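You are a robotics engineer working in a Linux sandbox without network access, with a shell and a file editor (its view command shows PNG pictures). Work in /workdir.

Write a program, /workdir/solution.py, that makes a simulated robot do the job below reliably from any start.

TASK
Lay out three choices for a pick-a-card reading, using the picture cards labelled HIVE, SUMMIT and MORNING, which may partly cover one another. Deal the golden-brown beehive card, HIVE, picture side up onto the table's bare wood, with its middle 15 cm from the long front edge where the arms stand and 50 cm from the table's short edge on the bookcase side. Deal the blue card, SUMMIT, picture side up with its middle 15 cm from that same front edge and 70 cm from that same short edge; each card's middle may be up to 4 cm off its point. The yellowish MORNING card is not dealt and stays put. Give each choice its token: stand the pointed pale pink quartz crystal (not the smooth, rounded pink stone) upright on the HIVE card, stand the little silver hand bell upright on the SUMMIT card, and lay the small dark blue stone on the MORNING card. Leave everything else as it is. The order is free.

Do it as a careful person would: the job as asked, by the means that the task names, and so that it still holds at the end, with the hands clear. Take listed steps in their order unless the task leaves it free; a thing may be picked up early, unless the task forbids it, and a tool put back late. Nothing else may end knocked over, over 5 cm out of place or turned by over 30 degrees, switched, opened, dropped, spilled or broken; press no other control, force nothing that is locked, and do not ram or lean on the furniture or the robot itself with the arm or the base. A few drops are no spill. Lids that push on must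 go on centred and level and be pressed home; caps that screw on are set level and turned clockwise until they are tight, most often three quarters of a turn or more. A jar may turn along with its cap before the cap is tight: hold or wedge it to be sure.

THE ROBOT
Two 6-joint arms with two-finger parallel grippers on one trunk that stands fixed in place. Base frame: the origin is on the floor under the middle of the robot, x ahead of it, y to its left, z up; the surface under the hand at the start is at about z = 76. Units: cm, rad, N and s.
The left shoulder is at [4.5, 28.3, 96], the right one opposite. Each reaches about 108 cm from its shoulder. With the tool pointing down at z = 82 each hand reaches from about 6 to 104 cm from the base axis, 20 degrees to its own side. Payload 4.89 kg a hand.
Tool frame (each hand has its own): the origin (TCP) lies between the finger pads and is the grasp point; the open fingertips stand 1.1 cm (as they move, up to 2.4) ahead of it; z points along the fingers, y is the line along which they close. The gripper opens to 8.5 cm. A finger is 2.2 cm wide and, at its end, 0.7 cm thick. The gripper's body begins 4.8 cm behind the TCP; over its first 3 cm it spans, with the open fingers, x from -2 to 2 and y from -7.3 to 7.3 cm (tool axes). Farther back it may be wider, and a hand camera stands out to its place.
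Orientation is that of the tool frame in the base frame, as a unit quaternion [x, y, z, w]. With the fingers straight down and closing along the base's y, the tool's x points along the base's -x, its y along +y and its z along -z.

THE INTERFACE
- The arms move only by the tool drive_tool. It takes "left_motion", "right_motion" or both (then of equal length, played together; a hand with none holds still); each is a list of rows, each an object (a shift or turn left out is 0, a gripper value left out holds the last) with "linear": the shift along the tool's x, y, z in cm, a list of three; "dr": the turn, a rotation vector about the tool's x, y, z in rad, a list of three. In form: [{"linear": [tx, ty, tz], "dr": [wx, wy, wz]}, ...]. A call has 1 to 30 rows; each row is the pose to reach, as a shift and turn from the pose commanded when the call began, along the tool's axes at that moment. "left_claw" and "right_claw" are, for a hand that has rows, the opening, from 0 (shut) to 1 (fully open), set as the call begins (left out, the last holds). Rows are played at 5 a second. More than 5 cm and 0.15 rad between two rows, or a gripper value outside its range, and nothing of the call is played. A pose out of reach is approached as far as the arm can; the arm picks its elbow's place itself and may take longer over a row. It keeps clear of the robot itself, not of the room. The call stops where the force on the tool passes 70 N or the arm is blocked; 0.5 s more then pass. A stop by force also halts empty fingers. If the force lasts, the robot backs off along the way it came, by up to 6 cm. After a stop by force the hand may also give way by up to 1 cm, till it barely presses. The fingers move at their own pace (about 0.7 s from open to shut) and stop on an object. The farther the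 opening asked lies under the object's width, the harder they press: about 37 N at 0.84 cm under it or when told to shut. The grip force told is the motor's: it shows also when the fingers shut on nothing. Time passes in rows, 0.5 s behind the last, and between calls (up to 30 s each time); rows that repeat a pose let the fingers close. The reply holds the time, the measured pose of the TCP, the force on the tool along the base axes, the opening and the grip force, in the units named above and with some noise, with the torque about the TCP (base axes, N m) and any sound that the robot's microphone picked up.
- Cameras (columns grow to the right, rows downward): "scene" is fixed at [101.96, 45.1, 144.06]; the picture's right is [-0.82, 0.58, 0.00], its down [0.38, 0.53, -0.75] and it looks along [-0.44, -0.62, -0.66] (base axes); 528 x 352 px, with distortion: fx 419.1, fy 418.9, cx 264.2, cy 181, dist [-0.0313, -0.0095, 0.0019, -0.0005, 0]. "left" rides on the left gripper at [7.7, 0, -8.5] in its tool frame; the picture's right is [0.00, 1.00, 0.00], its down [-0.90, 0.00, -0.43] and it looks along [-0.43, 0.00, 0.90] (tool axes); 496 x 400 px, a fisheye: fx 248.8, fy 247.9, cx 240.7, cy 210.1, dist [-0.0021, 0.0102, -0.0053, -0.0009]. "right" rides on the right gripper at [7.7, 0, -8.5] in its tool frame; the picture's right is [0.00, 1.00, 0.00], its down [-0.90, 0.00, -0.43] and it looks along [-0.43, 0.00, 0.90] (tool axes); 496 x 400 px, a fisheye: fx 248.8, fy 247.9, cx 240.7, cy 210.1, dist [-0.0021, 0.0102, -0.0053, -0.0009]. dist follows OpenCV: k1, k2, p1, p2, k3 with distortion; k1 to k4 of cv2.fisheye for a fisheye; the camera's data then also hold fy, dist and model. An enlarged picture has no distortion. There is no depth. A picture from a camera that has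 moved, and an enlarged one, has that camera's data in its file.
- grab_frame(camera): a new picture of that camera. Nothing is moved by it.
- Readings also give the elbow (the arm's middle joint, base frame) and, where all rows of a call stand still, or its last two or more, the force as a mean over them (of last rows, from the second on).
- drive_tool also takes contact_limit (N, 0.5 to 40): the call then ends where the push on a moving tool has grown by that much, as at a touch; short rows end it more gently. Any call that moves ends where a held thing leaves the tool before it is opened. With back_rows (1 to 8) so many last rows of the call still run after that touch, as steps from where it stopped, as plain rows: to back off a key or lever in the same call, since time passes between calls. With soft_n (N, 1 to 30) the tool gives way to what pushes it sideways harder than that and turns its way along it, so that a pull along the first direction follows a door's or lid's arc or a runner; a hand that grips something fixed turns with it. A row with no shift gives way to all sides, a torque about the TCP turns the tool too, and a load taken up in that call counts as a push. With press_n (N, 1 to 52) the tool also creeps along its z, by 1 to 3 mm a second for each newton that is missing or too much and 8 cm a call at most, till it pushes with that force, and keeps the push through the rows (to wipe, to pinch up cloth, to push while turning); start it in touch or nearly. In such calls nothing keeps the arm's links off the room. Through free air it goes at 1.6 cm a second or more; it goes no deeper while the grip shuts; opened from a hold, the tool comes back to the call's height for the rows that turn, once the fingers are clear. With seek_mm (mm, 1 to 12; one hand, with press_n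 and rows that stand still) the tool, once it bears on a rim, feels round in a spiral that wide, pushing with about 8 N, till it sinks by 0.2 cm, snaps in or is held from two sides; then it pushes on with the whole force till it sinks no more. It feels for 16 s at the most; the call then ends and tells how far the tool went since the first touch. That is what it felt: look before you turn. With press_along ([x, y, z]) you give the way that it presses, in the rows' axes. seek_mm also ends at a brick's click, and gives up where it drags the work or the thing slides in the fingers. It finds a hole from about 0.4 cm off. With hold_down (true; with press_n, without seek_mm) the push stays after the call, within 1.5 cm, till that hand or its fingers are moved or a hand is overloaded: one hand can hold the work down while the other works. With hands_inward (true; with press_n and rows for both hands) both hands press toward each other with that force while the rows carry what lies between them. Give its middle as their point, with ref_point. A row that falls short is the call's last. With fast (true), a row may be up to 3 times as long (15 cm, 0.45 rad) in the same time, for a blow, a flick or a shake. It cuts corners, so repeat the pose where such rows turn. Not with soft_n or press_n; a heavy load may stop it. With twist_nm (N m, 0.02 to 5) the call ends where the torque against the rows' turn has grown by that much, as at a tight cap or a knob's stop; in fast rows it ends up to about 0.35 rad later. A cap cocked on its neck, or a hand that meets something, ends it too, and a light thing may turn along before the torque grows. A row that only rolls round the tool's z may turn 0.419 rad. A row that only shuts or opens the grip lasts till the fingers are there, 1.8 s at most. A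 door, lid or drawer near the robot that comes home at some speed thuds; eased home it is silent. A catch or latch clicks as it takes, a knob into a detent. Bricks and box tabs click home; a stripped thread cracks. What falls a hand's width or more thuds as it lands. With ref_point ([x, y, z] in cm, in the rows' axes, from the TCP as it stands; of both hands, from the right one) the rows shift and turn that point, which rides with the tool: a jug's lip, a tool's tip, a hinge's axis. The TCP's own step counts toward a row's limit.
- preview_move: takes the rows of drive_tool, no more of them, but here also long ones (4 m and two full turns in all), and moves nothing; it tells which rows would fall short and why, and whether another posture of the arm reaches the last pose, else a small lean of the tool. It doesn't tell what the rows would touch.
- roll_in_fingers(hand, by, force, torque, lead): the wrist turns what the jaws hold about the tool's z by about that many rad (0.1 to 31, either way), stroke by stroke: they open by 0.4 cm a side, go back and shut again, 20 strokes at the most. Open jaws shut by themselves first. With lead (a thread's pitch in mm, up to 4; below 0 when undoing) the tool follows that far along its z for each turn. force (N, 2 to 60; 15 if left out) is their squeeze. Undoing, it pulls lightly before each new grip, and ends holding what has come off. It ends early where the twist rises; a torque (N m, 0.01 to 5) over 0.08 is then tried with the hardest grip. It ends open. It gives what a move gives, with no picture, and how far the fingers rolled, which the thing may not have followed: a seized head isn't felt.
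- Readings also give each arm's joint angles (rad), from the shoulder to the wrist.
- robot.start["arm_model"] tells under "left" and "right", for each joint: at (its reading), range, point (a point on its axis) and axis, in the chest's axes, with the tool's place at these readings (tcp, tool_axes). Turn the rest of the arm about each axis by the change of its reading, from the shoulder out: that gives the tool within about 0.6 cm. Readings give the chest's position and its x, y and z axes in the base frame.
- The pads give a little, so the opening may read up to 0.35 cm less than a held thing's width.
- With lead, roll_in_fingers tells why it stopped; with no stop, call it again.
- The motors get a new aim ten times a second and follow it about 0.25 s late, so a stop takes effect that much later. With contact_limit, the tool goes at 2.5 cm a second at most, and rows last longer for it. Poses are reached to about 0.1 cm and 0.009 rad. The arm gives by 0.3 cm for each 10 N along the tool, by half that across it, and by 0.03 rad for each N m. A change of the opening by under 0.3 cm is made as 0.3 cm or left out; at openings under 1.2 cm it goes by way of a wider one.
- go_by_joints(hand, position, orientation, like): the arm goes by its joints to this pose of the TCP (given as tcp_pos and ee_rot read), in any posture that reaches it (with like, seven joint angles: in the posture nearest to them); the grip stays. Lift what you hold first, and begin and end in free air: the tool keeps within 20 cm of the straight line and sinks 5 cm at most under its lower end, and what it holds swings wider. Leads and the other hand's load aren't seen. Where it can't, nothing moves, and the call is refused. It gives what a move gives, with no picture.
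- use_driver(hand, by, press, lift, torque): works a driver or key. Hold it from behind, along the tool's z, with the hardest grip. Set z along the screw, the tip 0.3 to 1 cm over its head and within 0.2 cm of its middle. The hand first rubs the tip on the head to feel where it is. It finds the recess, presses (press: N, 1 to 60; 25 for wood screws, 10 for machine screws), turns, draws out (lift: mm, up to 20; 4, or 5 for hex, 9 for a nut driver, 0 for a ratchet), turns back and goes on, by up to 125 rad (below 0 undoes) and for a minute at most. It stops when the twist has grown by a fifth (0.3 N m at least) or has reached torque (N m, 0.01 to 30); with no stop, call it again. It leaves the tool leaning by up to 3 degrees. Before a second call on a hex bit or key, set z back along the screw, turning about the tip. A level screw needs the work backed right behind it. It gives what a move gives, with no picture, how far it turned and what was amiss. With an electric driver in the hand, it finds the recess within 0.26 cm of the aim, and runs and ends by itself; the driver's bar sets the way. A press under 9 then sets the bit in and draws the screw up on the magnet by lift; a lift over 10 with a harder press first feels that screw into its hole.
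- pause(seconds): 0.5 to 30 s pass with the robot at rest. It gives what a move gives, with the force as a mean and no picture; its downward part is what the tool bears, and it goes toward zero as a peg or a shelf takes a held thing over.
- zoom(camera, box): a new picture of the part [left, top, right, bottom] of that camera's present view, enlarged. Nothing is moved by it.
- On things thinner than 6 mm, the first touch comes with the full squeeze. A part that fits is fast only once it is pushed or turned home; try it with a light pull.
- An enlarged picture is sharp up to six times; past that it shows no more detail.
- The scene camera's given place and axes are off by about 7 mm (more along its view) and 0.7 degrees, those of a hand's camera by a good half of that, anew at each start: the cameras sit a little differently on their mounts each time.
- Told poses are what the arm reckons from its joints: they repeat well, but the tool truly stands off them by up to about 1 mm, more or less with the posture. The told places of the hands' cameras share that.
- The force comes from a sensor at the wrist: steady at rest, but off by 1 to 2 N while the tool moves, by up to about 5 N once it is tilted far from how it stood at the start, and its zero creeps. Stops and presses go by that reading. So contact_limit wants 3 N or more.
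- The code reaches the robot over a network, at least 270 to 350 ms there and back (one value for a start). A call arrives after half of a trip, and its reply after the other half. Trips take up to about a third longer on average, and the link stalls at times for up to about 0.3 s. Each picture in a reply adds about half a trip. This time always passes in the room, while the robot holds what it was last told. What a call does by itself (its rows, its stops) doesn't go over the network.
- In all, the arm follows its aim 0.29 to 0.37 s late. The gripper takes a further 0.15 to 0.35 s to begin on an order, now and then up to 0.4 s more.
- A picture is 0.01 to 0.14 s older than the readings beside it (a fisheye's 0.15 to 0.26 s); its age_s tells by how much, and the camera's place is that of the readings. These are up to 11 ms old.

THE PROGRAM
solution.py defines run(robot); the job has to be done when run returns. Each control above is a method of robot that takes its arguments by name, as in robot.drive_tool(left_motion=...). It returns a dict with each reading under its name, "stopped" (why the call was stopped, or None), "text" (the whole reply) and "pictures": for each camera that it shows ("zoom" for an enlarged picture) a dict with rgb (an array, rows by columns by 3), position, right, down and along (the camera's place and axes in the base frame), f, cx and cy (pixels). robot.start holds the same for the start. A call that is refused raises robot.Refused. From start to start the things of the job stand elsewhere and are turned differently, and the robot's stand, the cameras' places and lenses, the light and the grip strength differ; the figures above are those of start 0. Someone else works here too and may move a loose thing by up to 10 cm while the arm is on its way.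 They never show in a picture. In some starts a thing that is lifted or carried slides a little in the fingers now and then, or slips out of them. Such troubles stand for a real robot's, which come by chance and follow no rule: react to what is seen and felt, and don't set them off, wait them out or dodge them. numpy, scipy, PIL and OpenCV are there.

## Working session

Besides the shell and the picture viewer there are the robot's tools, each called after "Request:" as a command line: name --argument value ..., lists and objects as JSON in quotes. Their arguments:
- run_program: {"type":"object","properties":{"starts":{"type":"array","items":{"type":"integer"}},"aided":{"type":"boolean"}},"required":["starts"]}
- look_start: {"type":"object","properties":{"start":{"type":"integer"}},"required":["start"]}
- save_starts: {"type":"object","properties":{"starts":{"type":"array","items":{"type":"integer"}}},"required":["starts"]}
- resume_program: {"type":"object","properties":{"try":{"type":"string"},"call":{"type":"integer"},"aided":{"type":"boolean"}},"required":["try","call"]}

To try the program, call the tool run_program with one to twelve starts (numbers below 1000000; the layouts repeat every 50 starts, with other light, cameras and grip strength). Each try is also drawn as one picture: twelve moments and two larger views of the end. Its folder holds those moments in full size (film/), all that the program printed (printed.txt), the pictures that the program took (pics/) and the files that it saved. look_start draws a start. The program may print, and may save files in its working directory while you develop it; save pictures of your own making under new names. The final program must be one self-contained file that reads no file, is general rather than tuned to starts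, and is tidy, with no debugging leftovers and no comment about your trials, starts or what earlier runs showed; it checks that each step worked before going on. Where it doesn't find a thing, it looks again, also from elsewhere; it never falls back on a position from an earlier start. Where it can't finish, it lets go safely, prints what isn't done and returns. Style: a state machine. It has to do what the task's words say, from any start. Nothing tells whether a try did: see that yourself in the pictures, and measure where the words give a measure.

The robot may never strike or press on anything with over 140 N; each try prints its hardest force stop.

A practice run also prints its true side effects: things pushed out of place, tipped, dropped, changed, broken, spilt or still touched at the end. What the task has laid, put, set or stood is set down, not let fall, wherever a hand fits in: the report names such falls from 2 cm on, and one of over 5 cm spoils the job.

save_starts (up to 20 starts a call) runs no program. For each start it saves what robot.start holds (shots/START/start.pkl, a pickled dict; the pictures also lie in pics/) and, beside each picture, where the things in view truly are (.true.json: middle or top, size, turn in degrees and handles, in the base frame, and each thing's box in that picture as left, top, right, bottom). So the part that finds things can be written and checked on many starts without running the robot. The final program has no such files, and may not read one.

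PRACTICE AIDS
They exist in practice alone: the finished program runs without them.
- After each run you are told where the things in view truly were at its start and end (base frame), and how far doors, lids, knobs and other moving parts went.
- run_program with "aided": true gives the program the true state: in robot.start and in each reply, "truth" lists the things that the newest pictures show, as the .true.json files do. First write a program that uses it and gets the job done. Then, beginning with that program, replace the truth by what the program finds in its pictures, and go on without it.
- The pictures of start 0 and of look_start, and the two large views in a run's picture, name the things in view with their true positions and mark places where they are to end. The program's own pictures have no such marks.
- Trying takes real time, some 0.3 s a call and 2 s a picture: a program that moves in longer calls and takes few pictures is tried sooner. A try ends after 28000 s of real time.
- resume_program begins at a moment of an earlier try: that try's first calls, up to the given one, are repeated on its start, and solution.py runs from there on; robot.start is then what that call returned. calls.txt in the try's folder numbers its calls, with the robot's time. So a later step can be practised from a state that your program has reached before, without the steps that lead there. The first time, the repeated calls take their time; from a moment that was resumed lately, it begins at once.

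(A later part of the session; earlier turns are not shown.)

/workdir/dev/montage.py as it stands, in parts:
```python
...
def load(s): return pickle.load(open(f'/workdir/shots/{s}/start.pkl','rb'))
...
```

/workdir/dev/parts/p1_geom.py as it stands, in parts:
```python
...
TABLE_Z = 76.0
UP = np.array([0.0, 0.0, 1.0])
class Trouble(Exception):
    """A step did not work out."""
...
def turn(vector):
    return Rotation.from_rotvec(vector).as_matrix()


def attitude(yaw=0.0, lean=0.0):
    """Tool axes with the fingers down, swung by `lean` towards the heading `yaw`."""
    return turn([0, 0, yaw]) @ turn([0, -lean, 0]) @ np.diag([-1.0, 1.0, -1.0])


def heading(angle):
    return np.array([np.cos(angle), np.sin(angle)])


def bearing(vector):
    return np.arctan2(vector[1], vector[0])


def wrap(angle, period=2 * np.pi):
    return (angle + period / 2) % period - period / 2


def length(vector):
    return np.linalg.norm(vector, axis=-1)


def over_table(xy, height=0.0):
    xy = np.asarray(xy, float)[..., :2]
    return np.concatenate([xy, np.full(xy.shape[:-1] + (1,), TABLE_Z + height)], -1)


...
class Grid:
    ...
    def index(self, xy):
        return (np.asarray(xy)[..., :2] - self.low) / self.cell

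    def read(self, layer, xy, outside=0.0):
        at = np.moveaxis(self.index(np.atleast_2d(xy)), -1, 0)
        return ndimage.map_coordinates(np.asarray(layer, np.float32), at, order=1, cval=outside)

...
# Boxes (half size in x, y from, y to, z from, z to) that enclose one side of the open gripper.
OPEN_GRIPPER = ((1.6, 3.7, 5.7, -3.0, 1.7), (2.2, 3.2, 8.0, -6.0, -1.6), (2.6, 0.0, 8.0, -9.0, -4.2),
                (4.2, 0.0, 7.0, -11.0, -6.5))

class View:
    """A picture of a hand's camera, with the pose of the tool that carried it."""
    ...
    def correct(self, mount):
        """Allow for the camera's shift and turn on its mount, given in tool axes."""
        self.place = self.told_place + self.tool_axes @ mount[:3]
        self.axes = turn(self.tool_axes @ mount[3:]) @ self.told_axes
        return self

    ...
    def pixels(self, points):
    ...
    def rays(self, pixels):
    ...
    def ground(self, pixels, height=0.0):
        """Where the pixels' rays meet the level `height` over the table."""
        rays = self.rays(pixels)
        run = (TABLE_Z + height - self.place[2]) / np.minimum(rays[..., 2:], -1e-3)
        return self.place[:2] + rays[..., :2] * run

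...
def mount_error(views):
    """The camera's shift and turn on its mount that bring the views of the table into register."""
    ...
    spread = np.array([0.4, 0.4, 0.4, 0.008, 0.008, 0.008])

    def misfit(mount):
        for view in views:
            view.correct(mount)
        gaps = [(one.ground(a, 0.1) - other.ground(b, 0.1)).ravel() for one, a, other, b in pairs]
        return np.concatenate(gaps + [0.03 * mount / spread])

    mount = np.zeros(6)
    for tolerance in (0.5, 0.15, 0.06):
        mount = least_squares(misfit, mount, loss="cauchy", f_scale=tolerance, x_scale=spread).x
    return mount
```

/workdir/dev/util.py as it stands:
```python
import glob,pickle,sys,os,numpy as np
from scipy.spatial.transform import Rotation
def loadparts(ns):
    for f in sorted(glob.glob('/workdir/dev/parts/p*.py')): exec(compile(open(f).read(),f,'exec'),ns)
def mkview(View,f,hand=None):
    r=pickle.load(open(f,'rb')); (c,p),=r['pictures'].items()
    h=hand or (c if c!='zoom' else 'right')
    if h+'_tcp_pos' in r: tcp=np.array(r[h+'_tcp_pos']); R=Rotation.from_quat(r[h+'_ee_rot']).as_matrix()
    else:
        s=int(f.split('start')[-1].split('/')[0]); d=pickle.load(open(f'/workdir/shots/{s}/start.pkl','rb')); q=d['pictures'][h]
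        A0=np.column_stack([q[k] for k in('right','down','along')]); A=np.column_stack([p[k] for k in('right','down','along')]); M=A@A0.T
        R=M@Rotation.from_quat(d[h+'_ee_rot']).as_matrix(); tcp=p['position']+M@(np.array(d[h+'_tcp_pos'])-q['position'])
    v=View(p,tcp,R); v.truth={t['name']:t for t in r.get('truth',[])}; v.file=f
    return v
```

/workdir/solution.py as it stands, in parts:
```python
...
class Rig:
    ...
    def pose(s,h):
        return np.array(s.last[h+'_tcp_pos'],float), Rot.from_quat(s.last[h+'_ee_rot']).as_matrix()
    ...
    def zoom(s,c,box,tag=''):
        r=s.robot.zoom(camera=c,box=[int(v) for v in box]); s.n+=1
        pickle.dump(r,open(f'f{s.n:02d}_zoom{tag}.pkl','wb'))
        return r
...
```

View /workdir/dev/out/a.png

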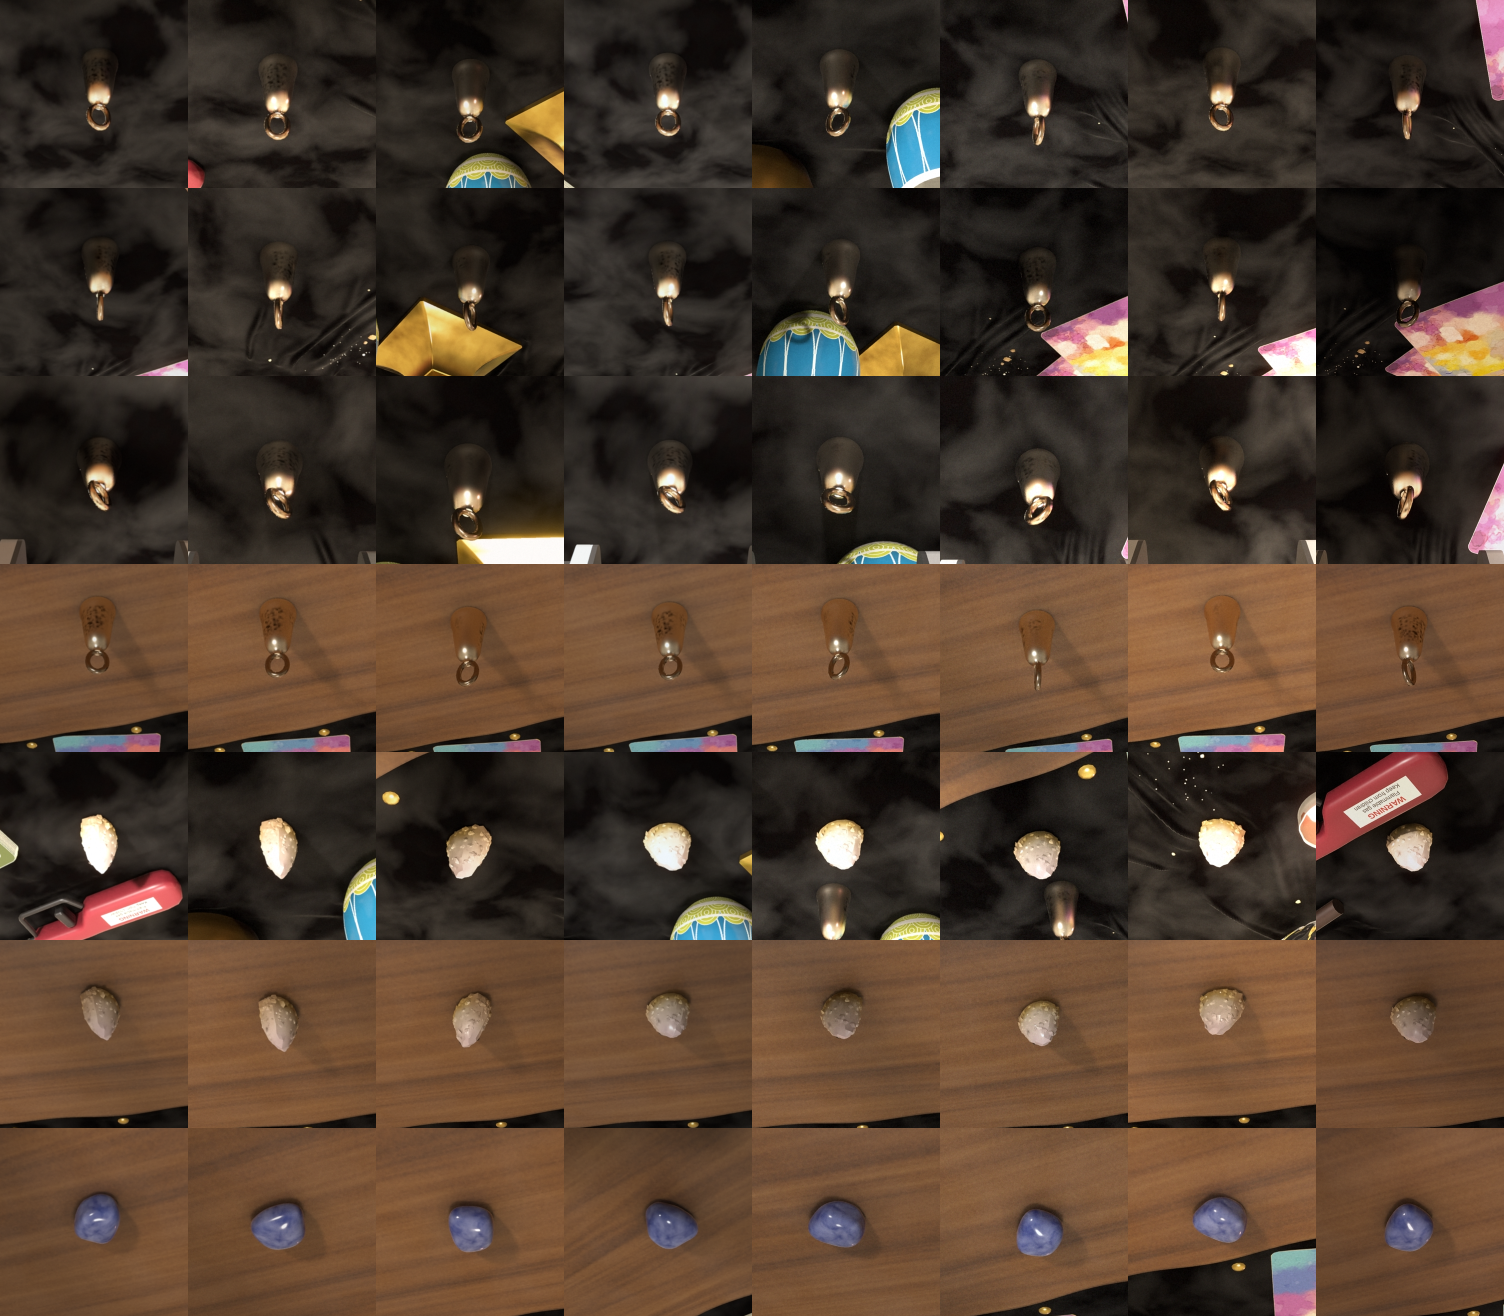

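```bash
cd /workdir
python3 - <<'E'
p='/workdir/dev/parts/p1_geom.py'; s=open(p).read()
old=s[s.index("        gaps = [(one.ground"):s.index("    mount = np.zeros(6)\n    for tol")]
new='''        gaps = [0.03 * mount / spread]
        for one, a, other, b in pairs:
            rays1, rays2 = one.rays(a), other.rays(b)
            across = np.cross(rays1, rays2)
            gaps.append(across @ (one.place - other.place) / np.maximum(length(across), 0.05))
            gaps.append(0.2 * (one.ground(a, 0.1) - other.ground(b, 0.1)).ravel())
        return np.concatenate(gaps)

'''
s=s.replace(old,new)
s=s.replace('''OPEN_GRIPPER = ((1.6, 3.7, 5.7, -3.0, 1.7), (2.2, 3.2, 8.0, -6.0, -1.6), (2.6, 0.0, 8.0, -9.0, -4.2),
                (4.2, 0.0, 7.0, -11.0, -6.5))''','''OPEN_GRIPPER = ((1.5, 3.8, 5.6, -3.0, 1.6), (2.0, 4.0, 8.0, -6.0, -2.0), (2.2, 0.0, 8.0, -9.0, -4.8))''')
open(p,'w').write(s)
E
cat > dev/parts/p5_hand.py <<'E'
# ---------------------------------------------------------------- the hands

CLEAR_Z = TABLE_Z + 30  # over everything that stands on the table
FULL_GAP = 8.5
PAD_HALF_WIDTH = 1.1
TIP_AHEAD = 2.4  # of the TCP, with the fingers less than half open
TOOL_LENGTH, WRIST_LINK, WRIST_OFFSET, ARM_SPAN = 24.2, 10.0, 13.4, (20.0, 80.0)


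class Hand:
    """One arm with its gripper and its camera."""

    def __init__(self, robot, side):
        self.robot, self.side = robot, side
        self.sign = 1 if side == "left" else -1
        self.reading = robot.start
        self.mount = np.zeros(6)
        self.base = np.add(robot.start["chest position"], robot.start["arm_model"][side]["point"][0])
        self.lens = View(robot.start["pictures"][side], self.tcp, self.axes)
        self.camera_place = self.axes.T @ (self.lens.place - self.tcp)
        self.camera_axes = self.axes.T @ self.lens.axes

    @property
    def tcp(self):
        return np.array(self.reading[f"{self.side}_tcp_pos"], float)

    @property
    def axes(self):
        return Rotation.from_quat(self.reading[f"{self.side}_ee_rot"]).as_matrix()

    @property
    def gap(self):
        return self.reading[f"{self.side}_finger_gap"]

    def outward(self, xy):
        return bearing(xy[:2] - self.base[:2])

    def reaches(self, tcp, axes):
        """Whether the arm takes this pose with ease, its wrist clear of the table and the trunk."""
        wrist = tcp - TOOL_LENGTH * axes[:, 2]
        radius = length((wrist - self.base)[:2])
        if radius < 2 * WRIST_OFFSET or min(wrist[0], (tcp + axes @ self.camera_place)[0]) < self.base[0] + 16:
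            return False
        swing = self.outward(wrist) + self.sign * np.arcsin(WRIST_OFFSET / radius)
        sideways = np.array([-np.sin(swing), np.cos(swing), 0.0])
        link = np.cross(axes[:, 2], sideways)
        if length(link) < 0.3:
            return False
        joint = wrist + self.sign * WRIST_OFFSET * sideways - WRIST_LINK * link / length(link)
        return (ARM_SPAN[0] < length(joint - self.base) < ARM_SPAN[1]
                and min(joint[2], wrist[2]) > TABLE_Z + 12)

    def _play(self, poses, **options):
        """Drive through the poses, a row each. Returns why the robot stopped, or None."""
        tcp, axes = self.tcp, self.axes
        for first in range(0, len(poses), 30):
            part = poses[first:first + 30]
            rows = [{"linear": (axes.T @ (p - tcp)).tolist(),
                     "dr": Rotation.from_matrix(axes.T @ a).as_rotvec().tolist()} for p, a in part]
            self.reading = self.robot.drive_tool(**{f"{self.side}_motion": rows}, **options)
            if self.reading["stopped"]:
                break
            tcp, axes = part[-1]
        return self.reading["stopped"]

    def move(self, *way, step=4.0, swing=0.12, gap=None, **options):
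        """Go straight from pose to pose and come to rest. Returns why the robot stopped, or None."""
        tcp, axes, poses = self.tcp, self.axes, []
        for goal, goal_axes in way:
            spin = Rotation.from_matrix(axes.T @ goal_axes).as_rotvec()
            count = int(max(length(goal - tcp) / step, length(spin) / swing)) + 1
            poses += [(tcp + (goal - tcp) * share, axes @ turn(spin * share))
                      for share in np.arange(1, count + 1) / count]
            tcp, axes = poses[-1]
        if gap is not None:
            options[f"{self.side}_claw"] = float(gap / FULL_GAP)
        return self._play(poses + poses[-1:] * 2, **options)

    def go(self, *way, **options):
        """A move that has to arrive."""
        stopped = self.move(*way, **options)
        if stopped or length((self.tcp - way[-1][0])[:2]) > 1.0:
            raise Trouble(f"the {self.side} hand did not arrive ({stopped or 'out of reach'})")

    def touch_down(self, depth):
        """Sink gently, by `depth` at most, till the tool bears on something. Returns whether it does."""
        return bool(self.move((self.tcp - depth * UP, self.axes), step=0.12, contact_limit=3))

    def rise(self, by, **options):
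        return self.move((self.tcp + by * UP, self.axes), **options)

    def set_gap(self, gap):
        self._play([(self.tcp, self.axes)] * 6, **{f"{self.side}_claw": float(gap / FULL_GAP)})

    def swivel(self, start, goal):
        """The poses from one pose to another that keep the camera on the robot's side of the wrist."""
        (tcp, axes), (goal_tcp, goal_axes) = start, goal
        yaws = [self.outward(p) + wrap(bearing(a[:, 1]) - np.pi / 2 - self.outward(p)) for p, a in (start, goal)]
        if abs(yaws[1] - yaws[0]) < 2.0:
            return [goal]
        return [((tcp + goal_tcp) / 2, turn(UP * (yaws[1] - yaws[0]) / 2) @ axes), goal]

    def travel(self, tcp, axes, gap=FULL_GAP):
        """Take the empty hand up, across and down to a pose."""
        level = max(CLEAR_Z, tcp[2])
        if self.tcp[2] < CLEAR_Z - 1:
            self.rise(CLEAR_Z - self.tcp[2])
        self.go(*self.swivel((self.tcp, self.axes), (np.array([*tcp[:2], level]), axes)), (tcp, axes), gap=gap)

    def rest(self):
        place = np.array([self.base[0] + 40, self.base[1] + 10 * self.sign, CLEAR_Z + 2])
        if length(self.tcp - place) > 1:
            self.travel(place, attitude())

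    def picture(self):
        self.reading = self.robot.grab_frame(camera=self.side)
        return View(self.reading["pictures"][self.side], self.tcp, self.axes).correct(self.mount)

    def enlarged(self, target, radius):
        """An enlarged picture of all that is within `radius` of the target."""
        local = self.camera_axes.T @ (self.axes.T @ (target - self.tcp) - self.camera_place - self.mount[:3])
        middle = self.lens.pixels(self.lens.place + self.lens.axes @ local)
        half = self.lens.focal[0] * np.arctan(radius / length(local))
        size = self.lens.rgb.shape[1::-1]
        box = np.concatenate([np.clip(middle - half, 0, size), np.clip(middle + half, 0, size)])
        reply = self.robot.zoom(camera=self.side, box=[int(round(edge)) for edge in box])
        return View(reply["pictures"]["zoom"], self.tcp, self.axes).correct(self.mount)

    def aim(self, target, side, slant):
        """Point the camera at the target from on high, `side` rad round it from the arm's own bearing."""
        camera_slant = np.arccos(self.camera_axes[2, 2])
        for share in (1.0, 0.6, 0.0):
            for change in (0.0, -0.15, 0.15, -0.3, 0.3, -0.5, -0.7, -0.9):
                axes = attitude(self.outward(target) + side * share, slant + change - camera_slant)
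                along, offset = axes @ self.camera_axes[:, 2], axes @ self.camera_place
                tcp = target - offset + along * (CLEAR_Z + offset[2] - target[2]) / along[2]
                if self.reaches(tcp, axes):
                    return self.travel(tcp, axes)
        raise Trouble(f"the {self.side} hand cannot look at {np.round(target[:2])}")

    def close_ups(self, target, radius, slant):
        """Three enlarged pictures of the target from different sides."""
        views = []
        for side, steeper in ((-0.9, 0.0), (0.0, 0.25), (0.9, 0.0)):
            self.aim(target, side, slant - steeper)
            views.append(self.enlarged(target, radius))
        return views

    def overview(self):
        """Wide pictures of this arm's half of the table, from attitudes that differ well."""
        views = []
        for ahead, inward, yaw, lean in ((48, -12, 0.0, -0.2), (62, 2, 1.2, 0.1), (76, 14, 0.0, 0.0),
                                         (72, 34, -1.1, 0.0), (62, 36, -0.2, 0.35), (48, 26, 0.2, -0.15)):
            place = np.array([self.base[0] + ahead, self.base[1] - inward * self.sign, CLEAR_Z])
            self.travel(place, attitude(-yaw * self.sign, lean))
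            views.append(self.picture())
        return views


E
cat > dev/shim.py <<'E'

# ======== development shim (not part of the final program)
import pickle as _pk
_LOG=open('log.txt','w')
def log(*a): print(*a,file=_LOG,flush=True)
K={}
class Spy:
    def __init__(s,r): s.r=r; s.start=r.start; s.Refused=r.Refused; s.n=0; s.note(r.start)
    def note(s,r):
        for t in r.get('truth') or []: K[t['name']]=t
    def __getattr__(s,name):
        def call(**k):
            r=getattr(s.r,name)(**k); s.n+=1; s.note(r)
            if name=='drive_tool':
                h='left' if 'left_motion' in k else 'right'
                extra=[l for l in r['text'].split('\n') if 'sound' in l or 'heard' in l or 'short' in l]
                log(f'  {s.n}',h[0],r['t'],r[h+'_tcp_pos'],'F',r[h+'_contact_force'],'gap',r[h+'_finger_gap'],r[h+'_finger_force'],(r['stopped'] or '')[:110],*extra)
            return r
        return call
def _keep(fn):
    def f(self,*a,**k):
        v=fn(self,*a,**k); d=dict(v.__dict__); d['truth']=dict(K); d['side']=self.side; d['args']=a; d['mount']=self.mount
        d['rgb']=cv2.imencode('.png',v.rgb)[1]
        _pk.dump(d,open(f'v{self.robot.n:04d}_{self.side[0]}{fn.__name__[0]}_{TAG[0]}.pkl','wb')); return v
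    return f
TAG=['x']
Hand.picture=_keep(Hand.picture); Hand.enlarged=_keep(Hand.enlarged)
def tr(*names):
    for n in names:
        t=K.get(n)
        if t: log('T',n[:15],t['centre'],t.get('own_corners') or (t['yaw'],t['tilt'],t['size']))
E
cat >> dev/util.py <<'E'
import cv2
def lv(View,f):
    d=pickle.load(open(f,'rb')); v=View.__new__(View); v.__dict__.update(d); v.rgb=cv2.imdecode(d['rgb'],-1); v.file=f; return v
E
cat > dev/e6.py <<'E'
def run(robot):
    robot=Spy(robot); L=Hand(robot,'left'); R=Hand(robot,'right')
    o=np.array(K['bare table edge']['top'])[:2]-[48.5,0]
    rng=np.random.default_rng(int(L.tcp[0]*100))
    R.rest(); TAG[0]='over'; L.mount=mount_error(L.overview()); L.rest(); R.mount=mount_error(R.overview()); R.rest()
    ALL=('hive card','summit card','morning card','green stone','marbled breathe card')
    def look(n):
        TAG[0]=n.split()[0]; L.close_ups(over_table(K[n]['centre'],0.5),12,0.6); tr(*ALL)
    def pull(n,ang,goal):
        C=np.array(K[n]['own_corners'])[:,:2]; u=(C[1]-C[0]); v=(C[3]-C[0]); u/=length(u); v/=length(v)
        ins=1.1+rng.uniform(-.3,.3,2); spot=C[0]+ins[0]*u+ins[1]*v
        A=attitude(bearing(u+v),0.3); log('## pull',n,'ang',round(ang,2),ins.round(2))
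        s=over_table(spot)-A@[1.1,0,2.4]
        L.travel(s+4*UP,A,gap=0.3); L.touch_down(4.5); log('## touch',round(L.tcp[2]-s[2],2))
        p=L.tcp; d=over_table(heading(np.pi-ang)*20)-over_table([0,0]); e=over_table(goal)-over_table(K[n]['centre'])
        L.move((p+d,A),(p+e,A),step=0.6,press_n=3,press_along=(A.T@-UP).tolist()); L.rise(3,step=0.5)
        L.aim(over_table(goal),0,0.4); TAG[0]='wide'; L.picture()
    look('hive card'); pull('hive card',rng.uniform(0.3,0.9),o+[50,28]); L.aim(over_table(o+[75,10]),0,0.4); L.picture(); look('summit card')
    pull('summit card',rng.uniform(0.1,0.4),o+[51,11]); look('summit card'); look('hive card'); look('morning card'); L.rest()
    def views(n):
        TAG[0]=n.split()[1]; R.close_ups(over_table(K[n]['centre']+rng.normal(0,.6,3),2),7.5,0.75); tr(n)
    views('blue stone')
    for n,hc in (('quartz crystal',1.1),('hand bell',2.0)):
        views(n)
        c=over_table(K[n]['centre'],hc); y=R.outward(c)
        if n[0]=='q': y+=np.clip(wrap(np.radians(K[n]['yaw'])-y,np.pi),-.9,.9)
        A=attitude(y,0.45); off=np.array([0.4,0,1.8]); p=c-A@off
        R.travel(p+8*UP,A,gap=4.7); R.go((p,A),step=1); R.set_gap(0); R.rise(7)
        goal=o+[[50,28],[51,11],[72,20],[45,-25],[75,-25]][rng.integers(5)]+(rng.normal(0,.5,2)+[3,0])*(1 if n[0]=='q' else -1)
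        B=attitude(R.outward(goal)+rng.uniform(-1.5,1.5),-0.6)
        if not R.reaches(over_table(goal,4),B): B=attitude(R.outward(goal)+1.5,-0.6)
        q=over_table(goal,2.0)-B@off
        R.move((q+8*UP,B),step=2.5); R.move((q,B),step=1); R.set_gap(6); R.rise(8); robot.pause(seconds=3)
        R.aim(over_table(goal),0,0.4); TAG[0]='wide'; R.picture(); log('## toppled at',goal.round(1)); tr(n); views(n)
E
cat dev/parts/p*.py dev/shim.py dev/e6.py > solution.py
```

```text
(no output)
```

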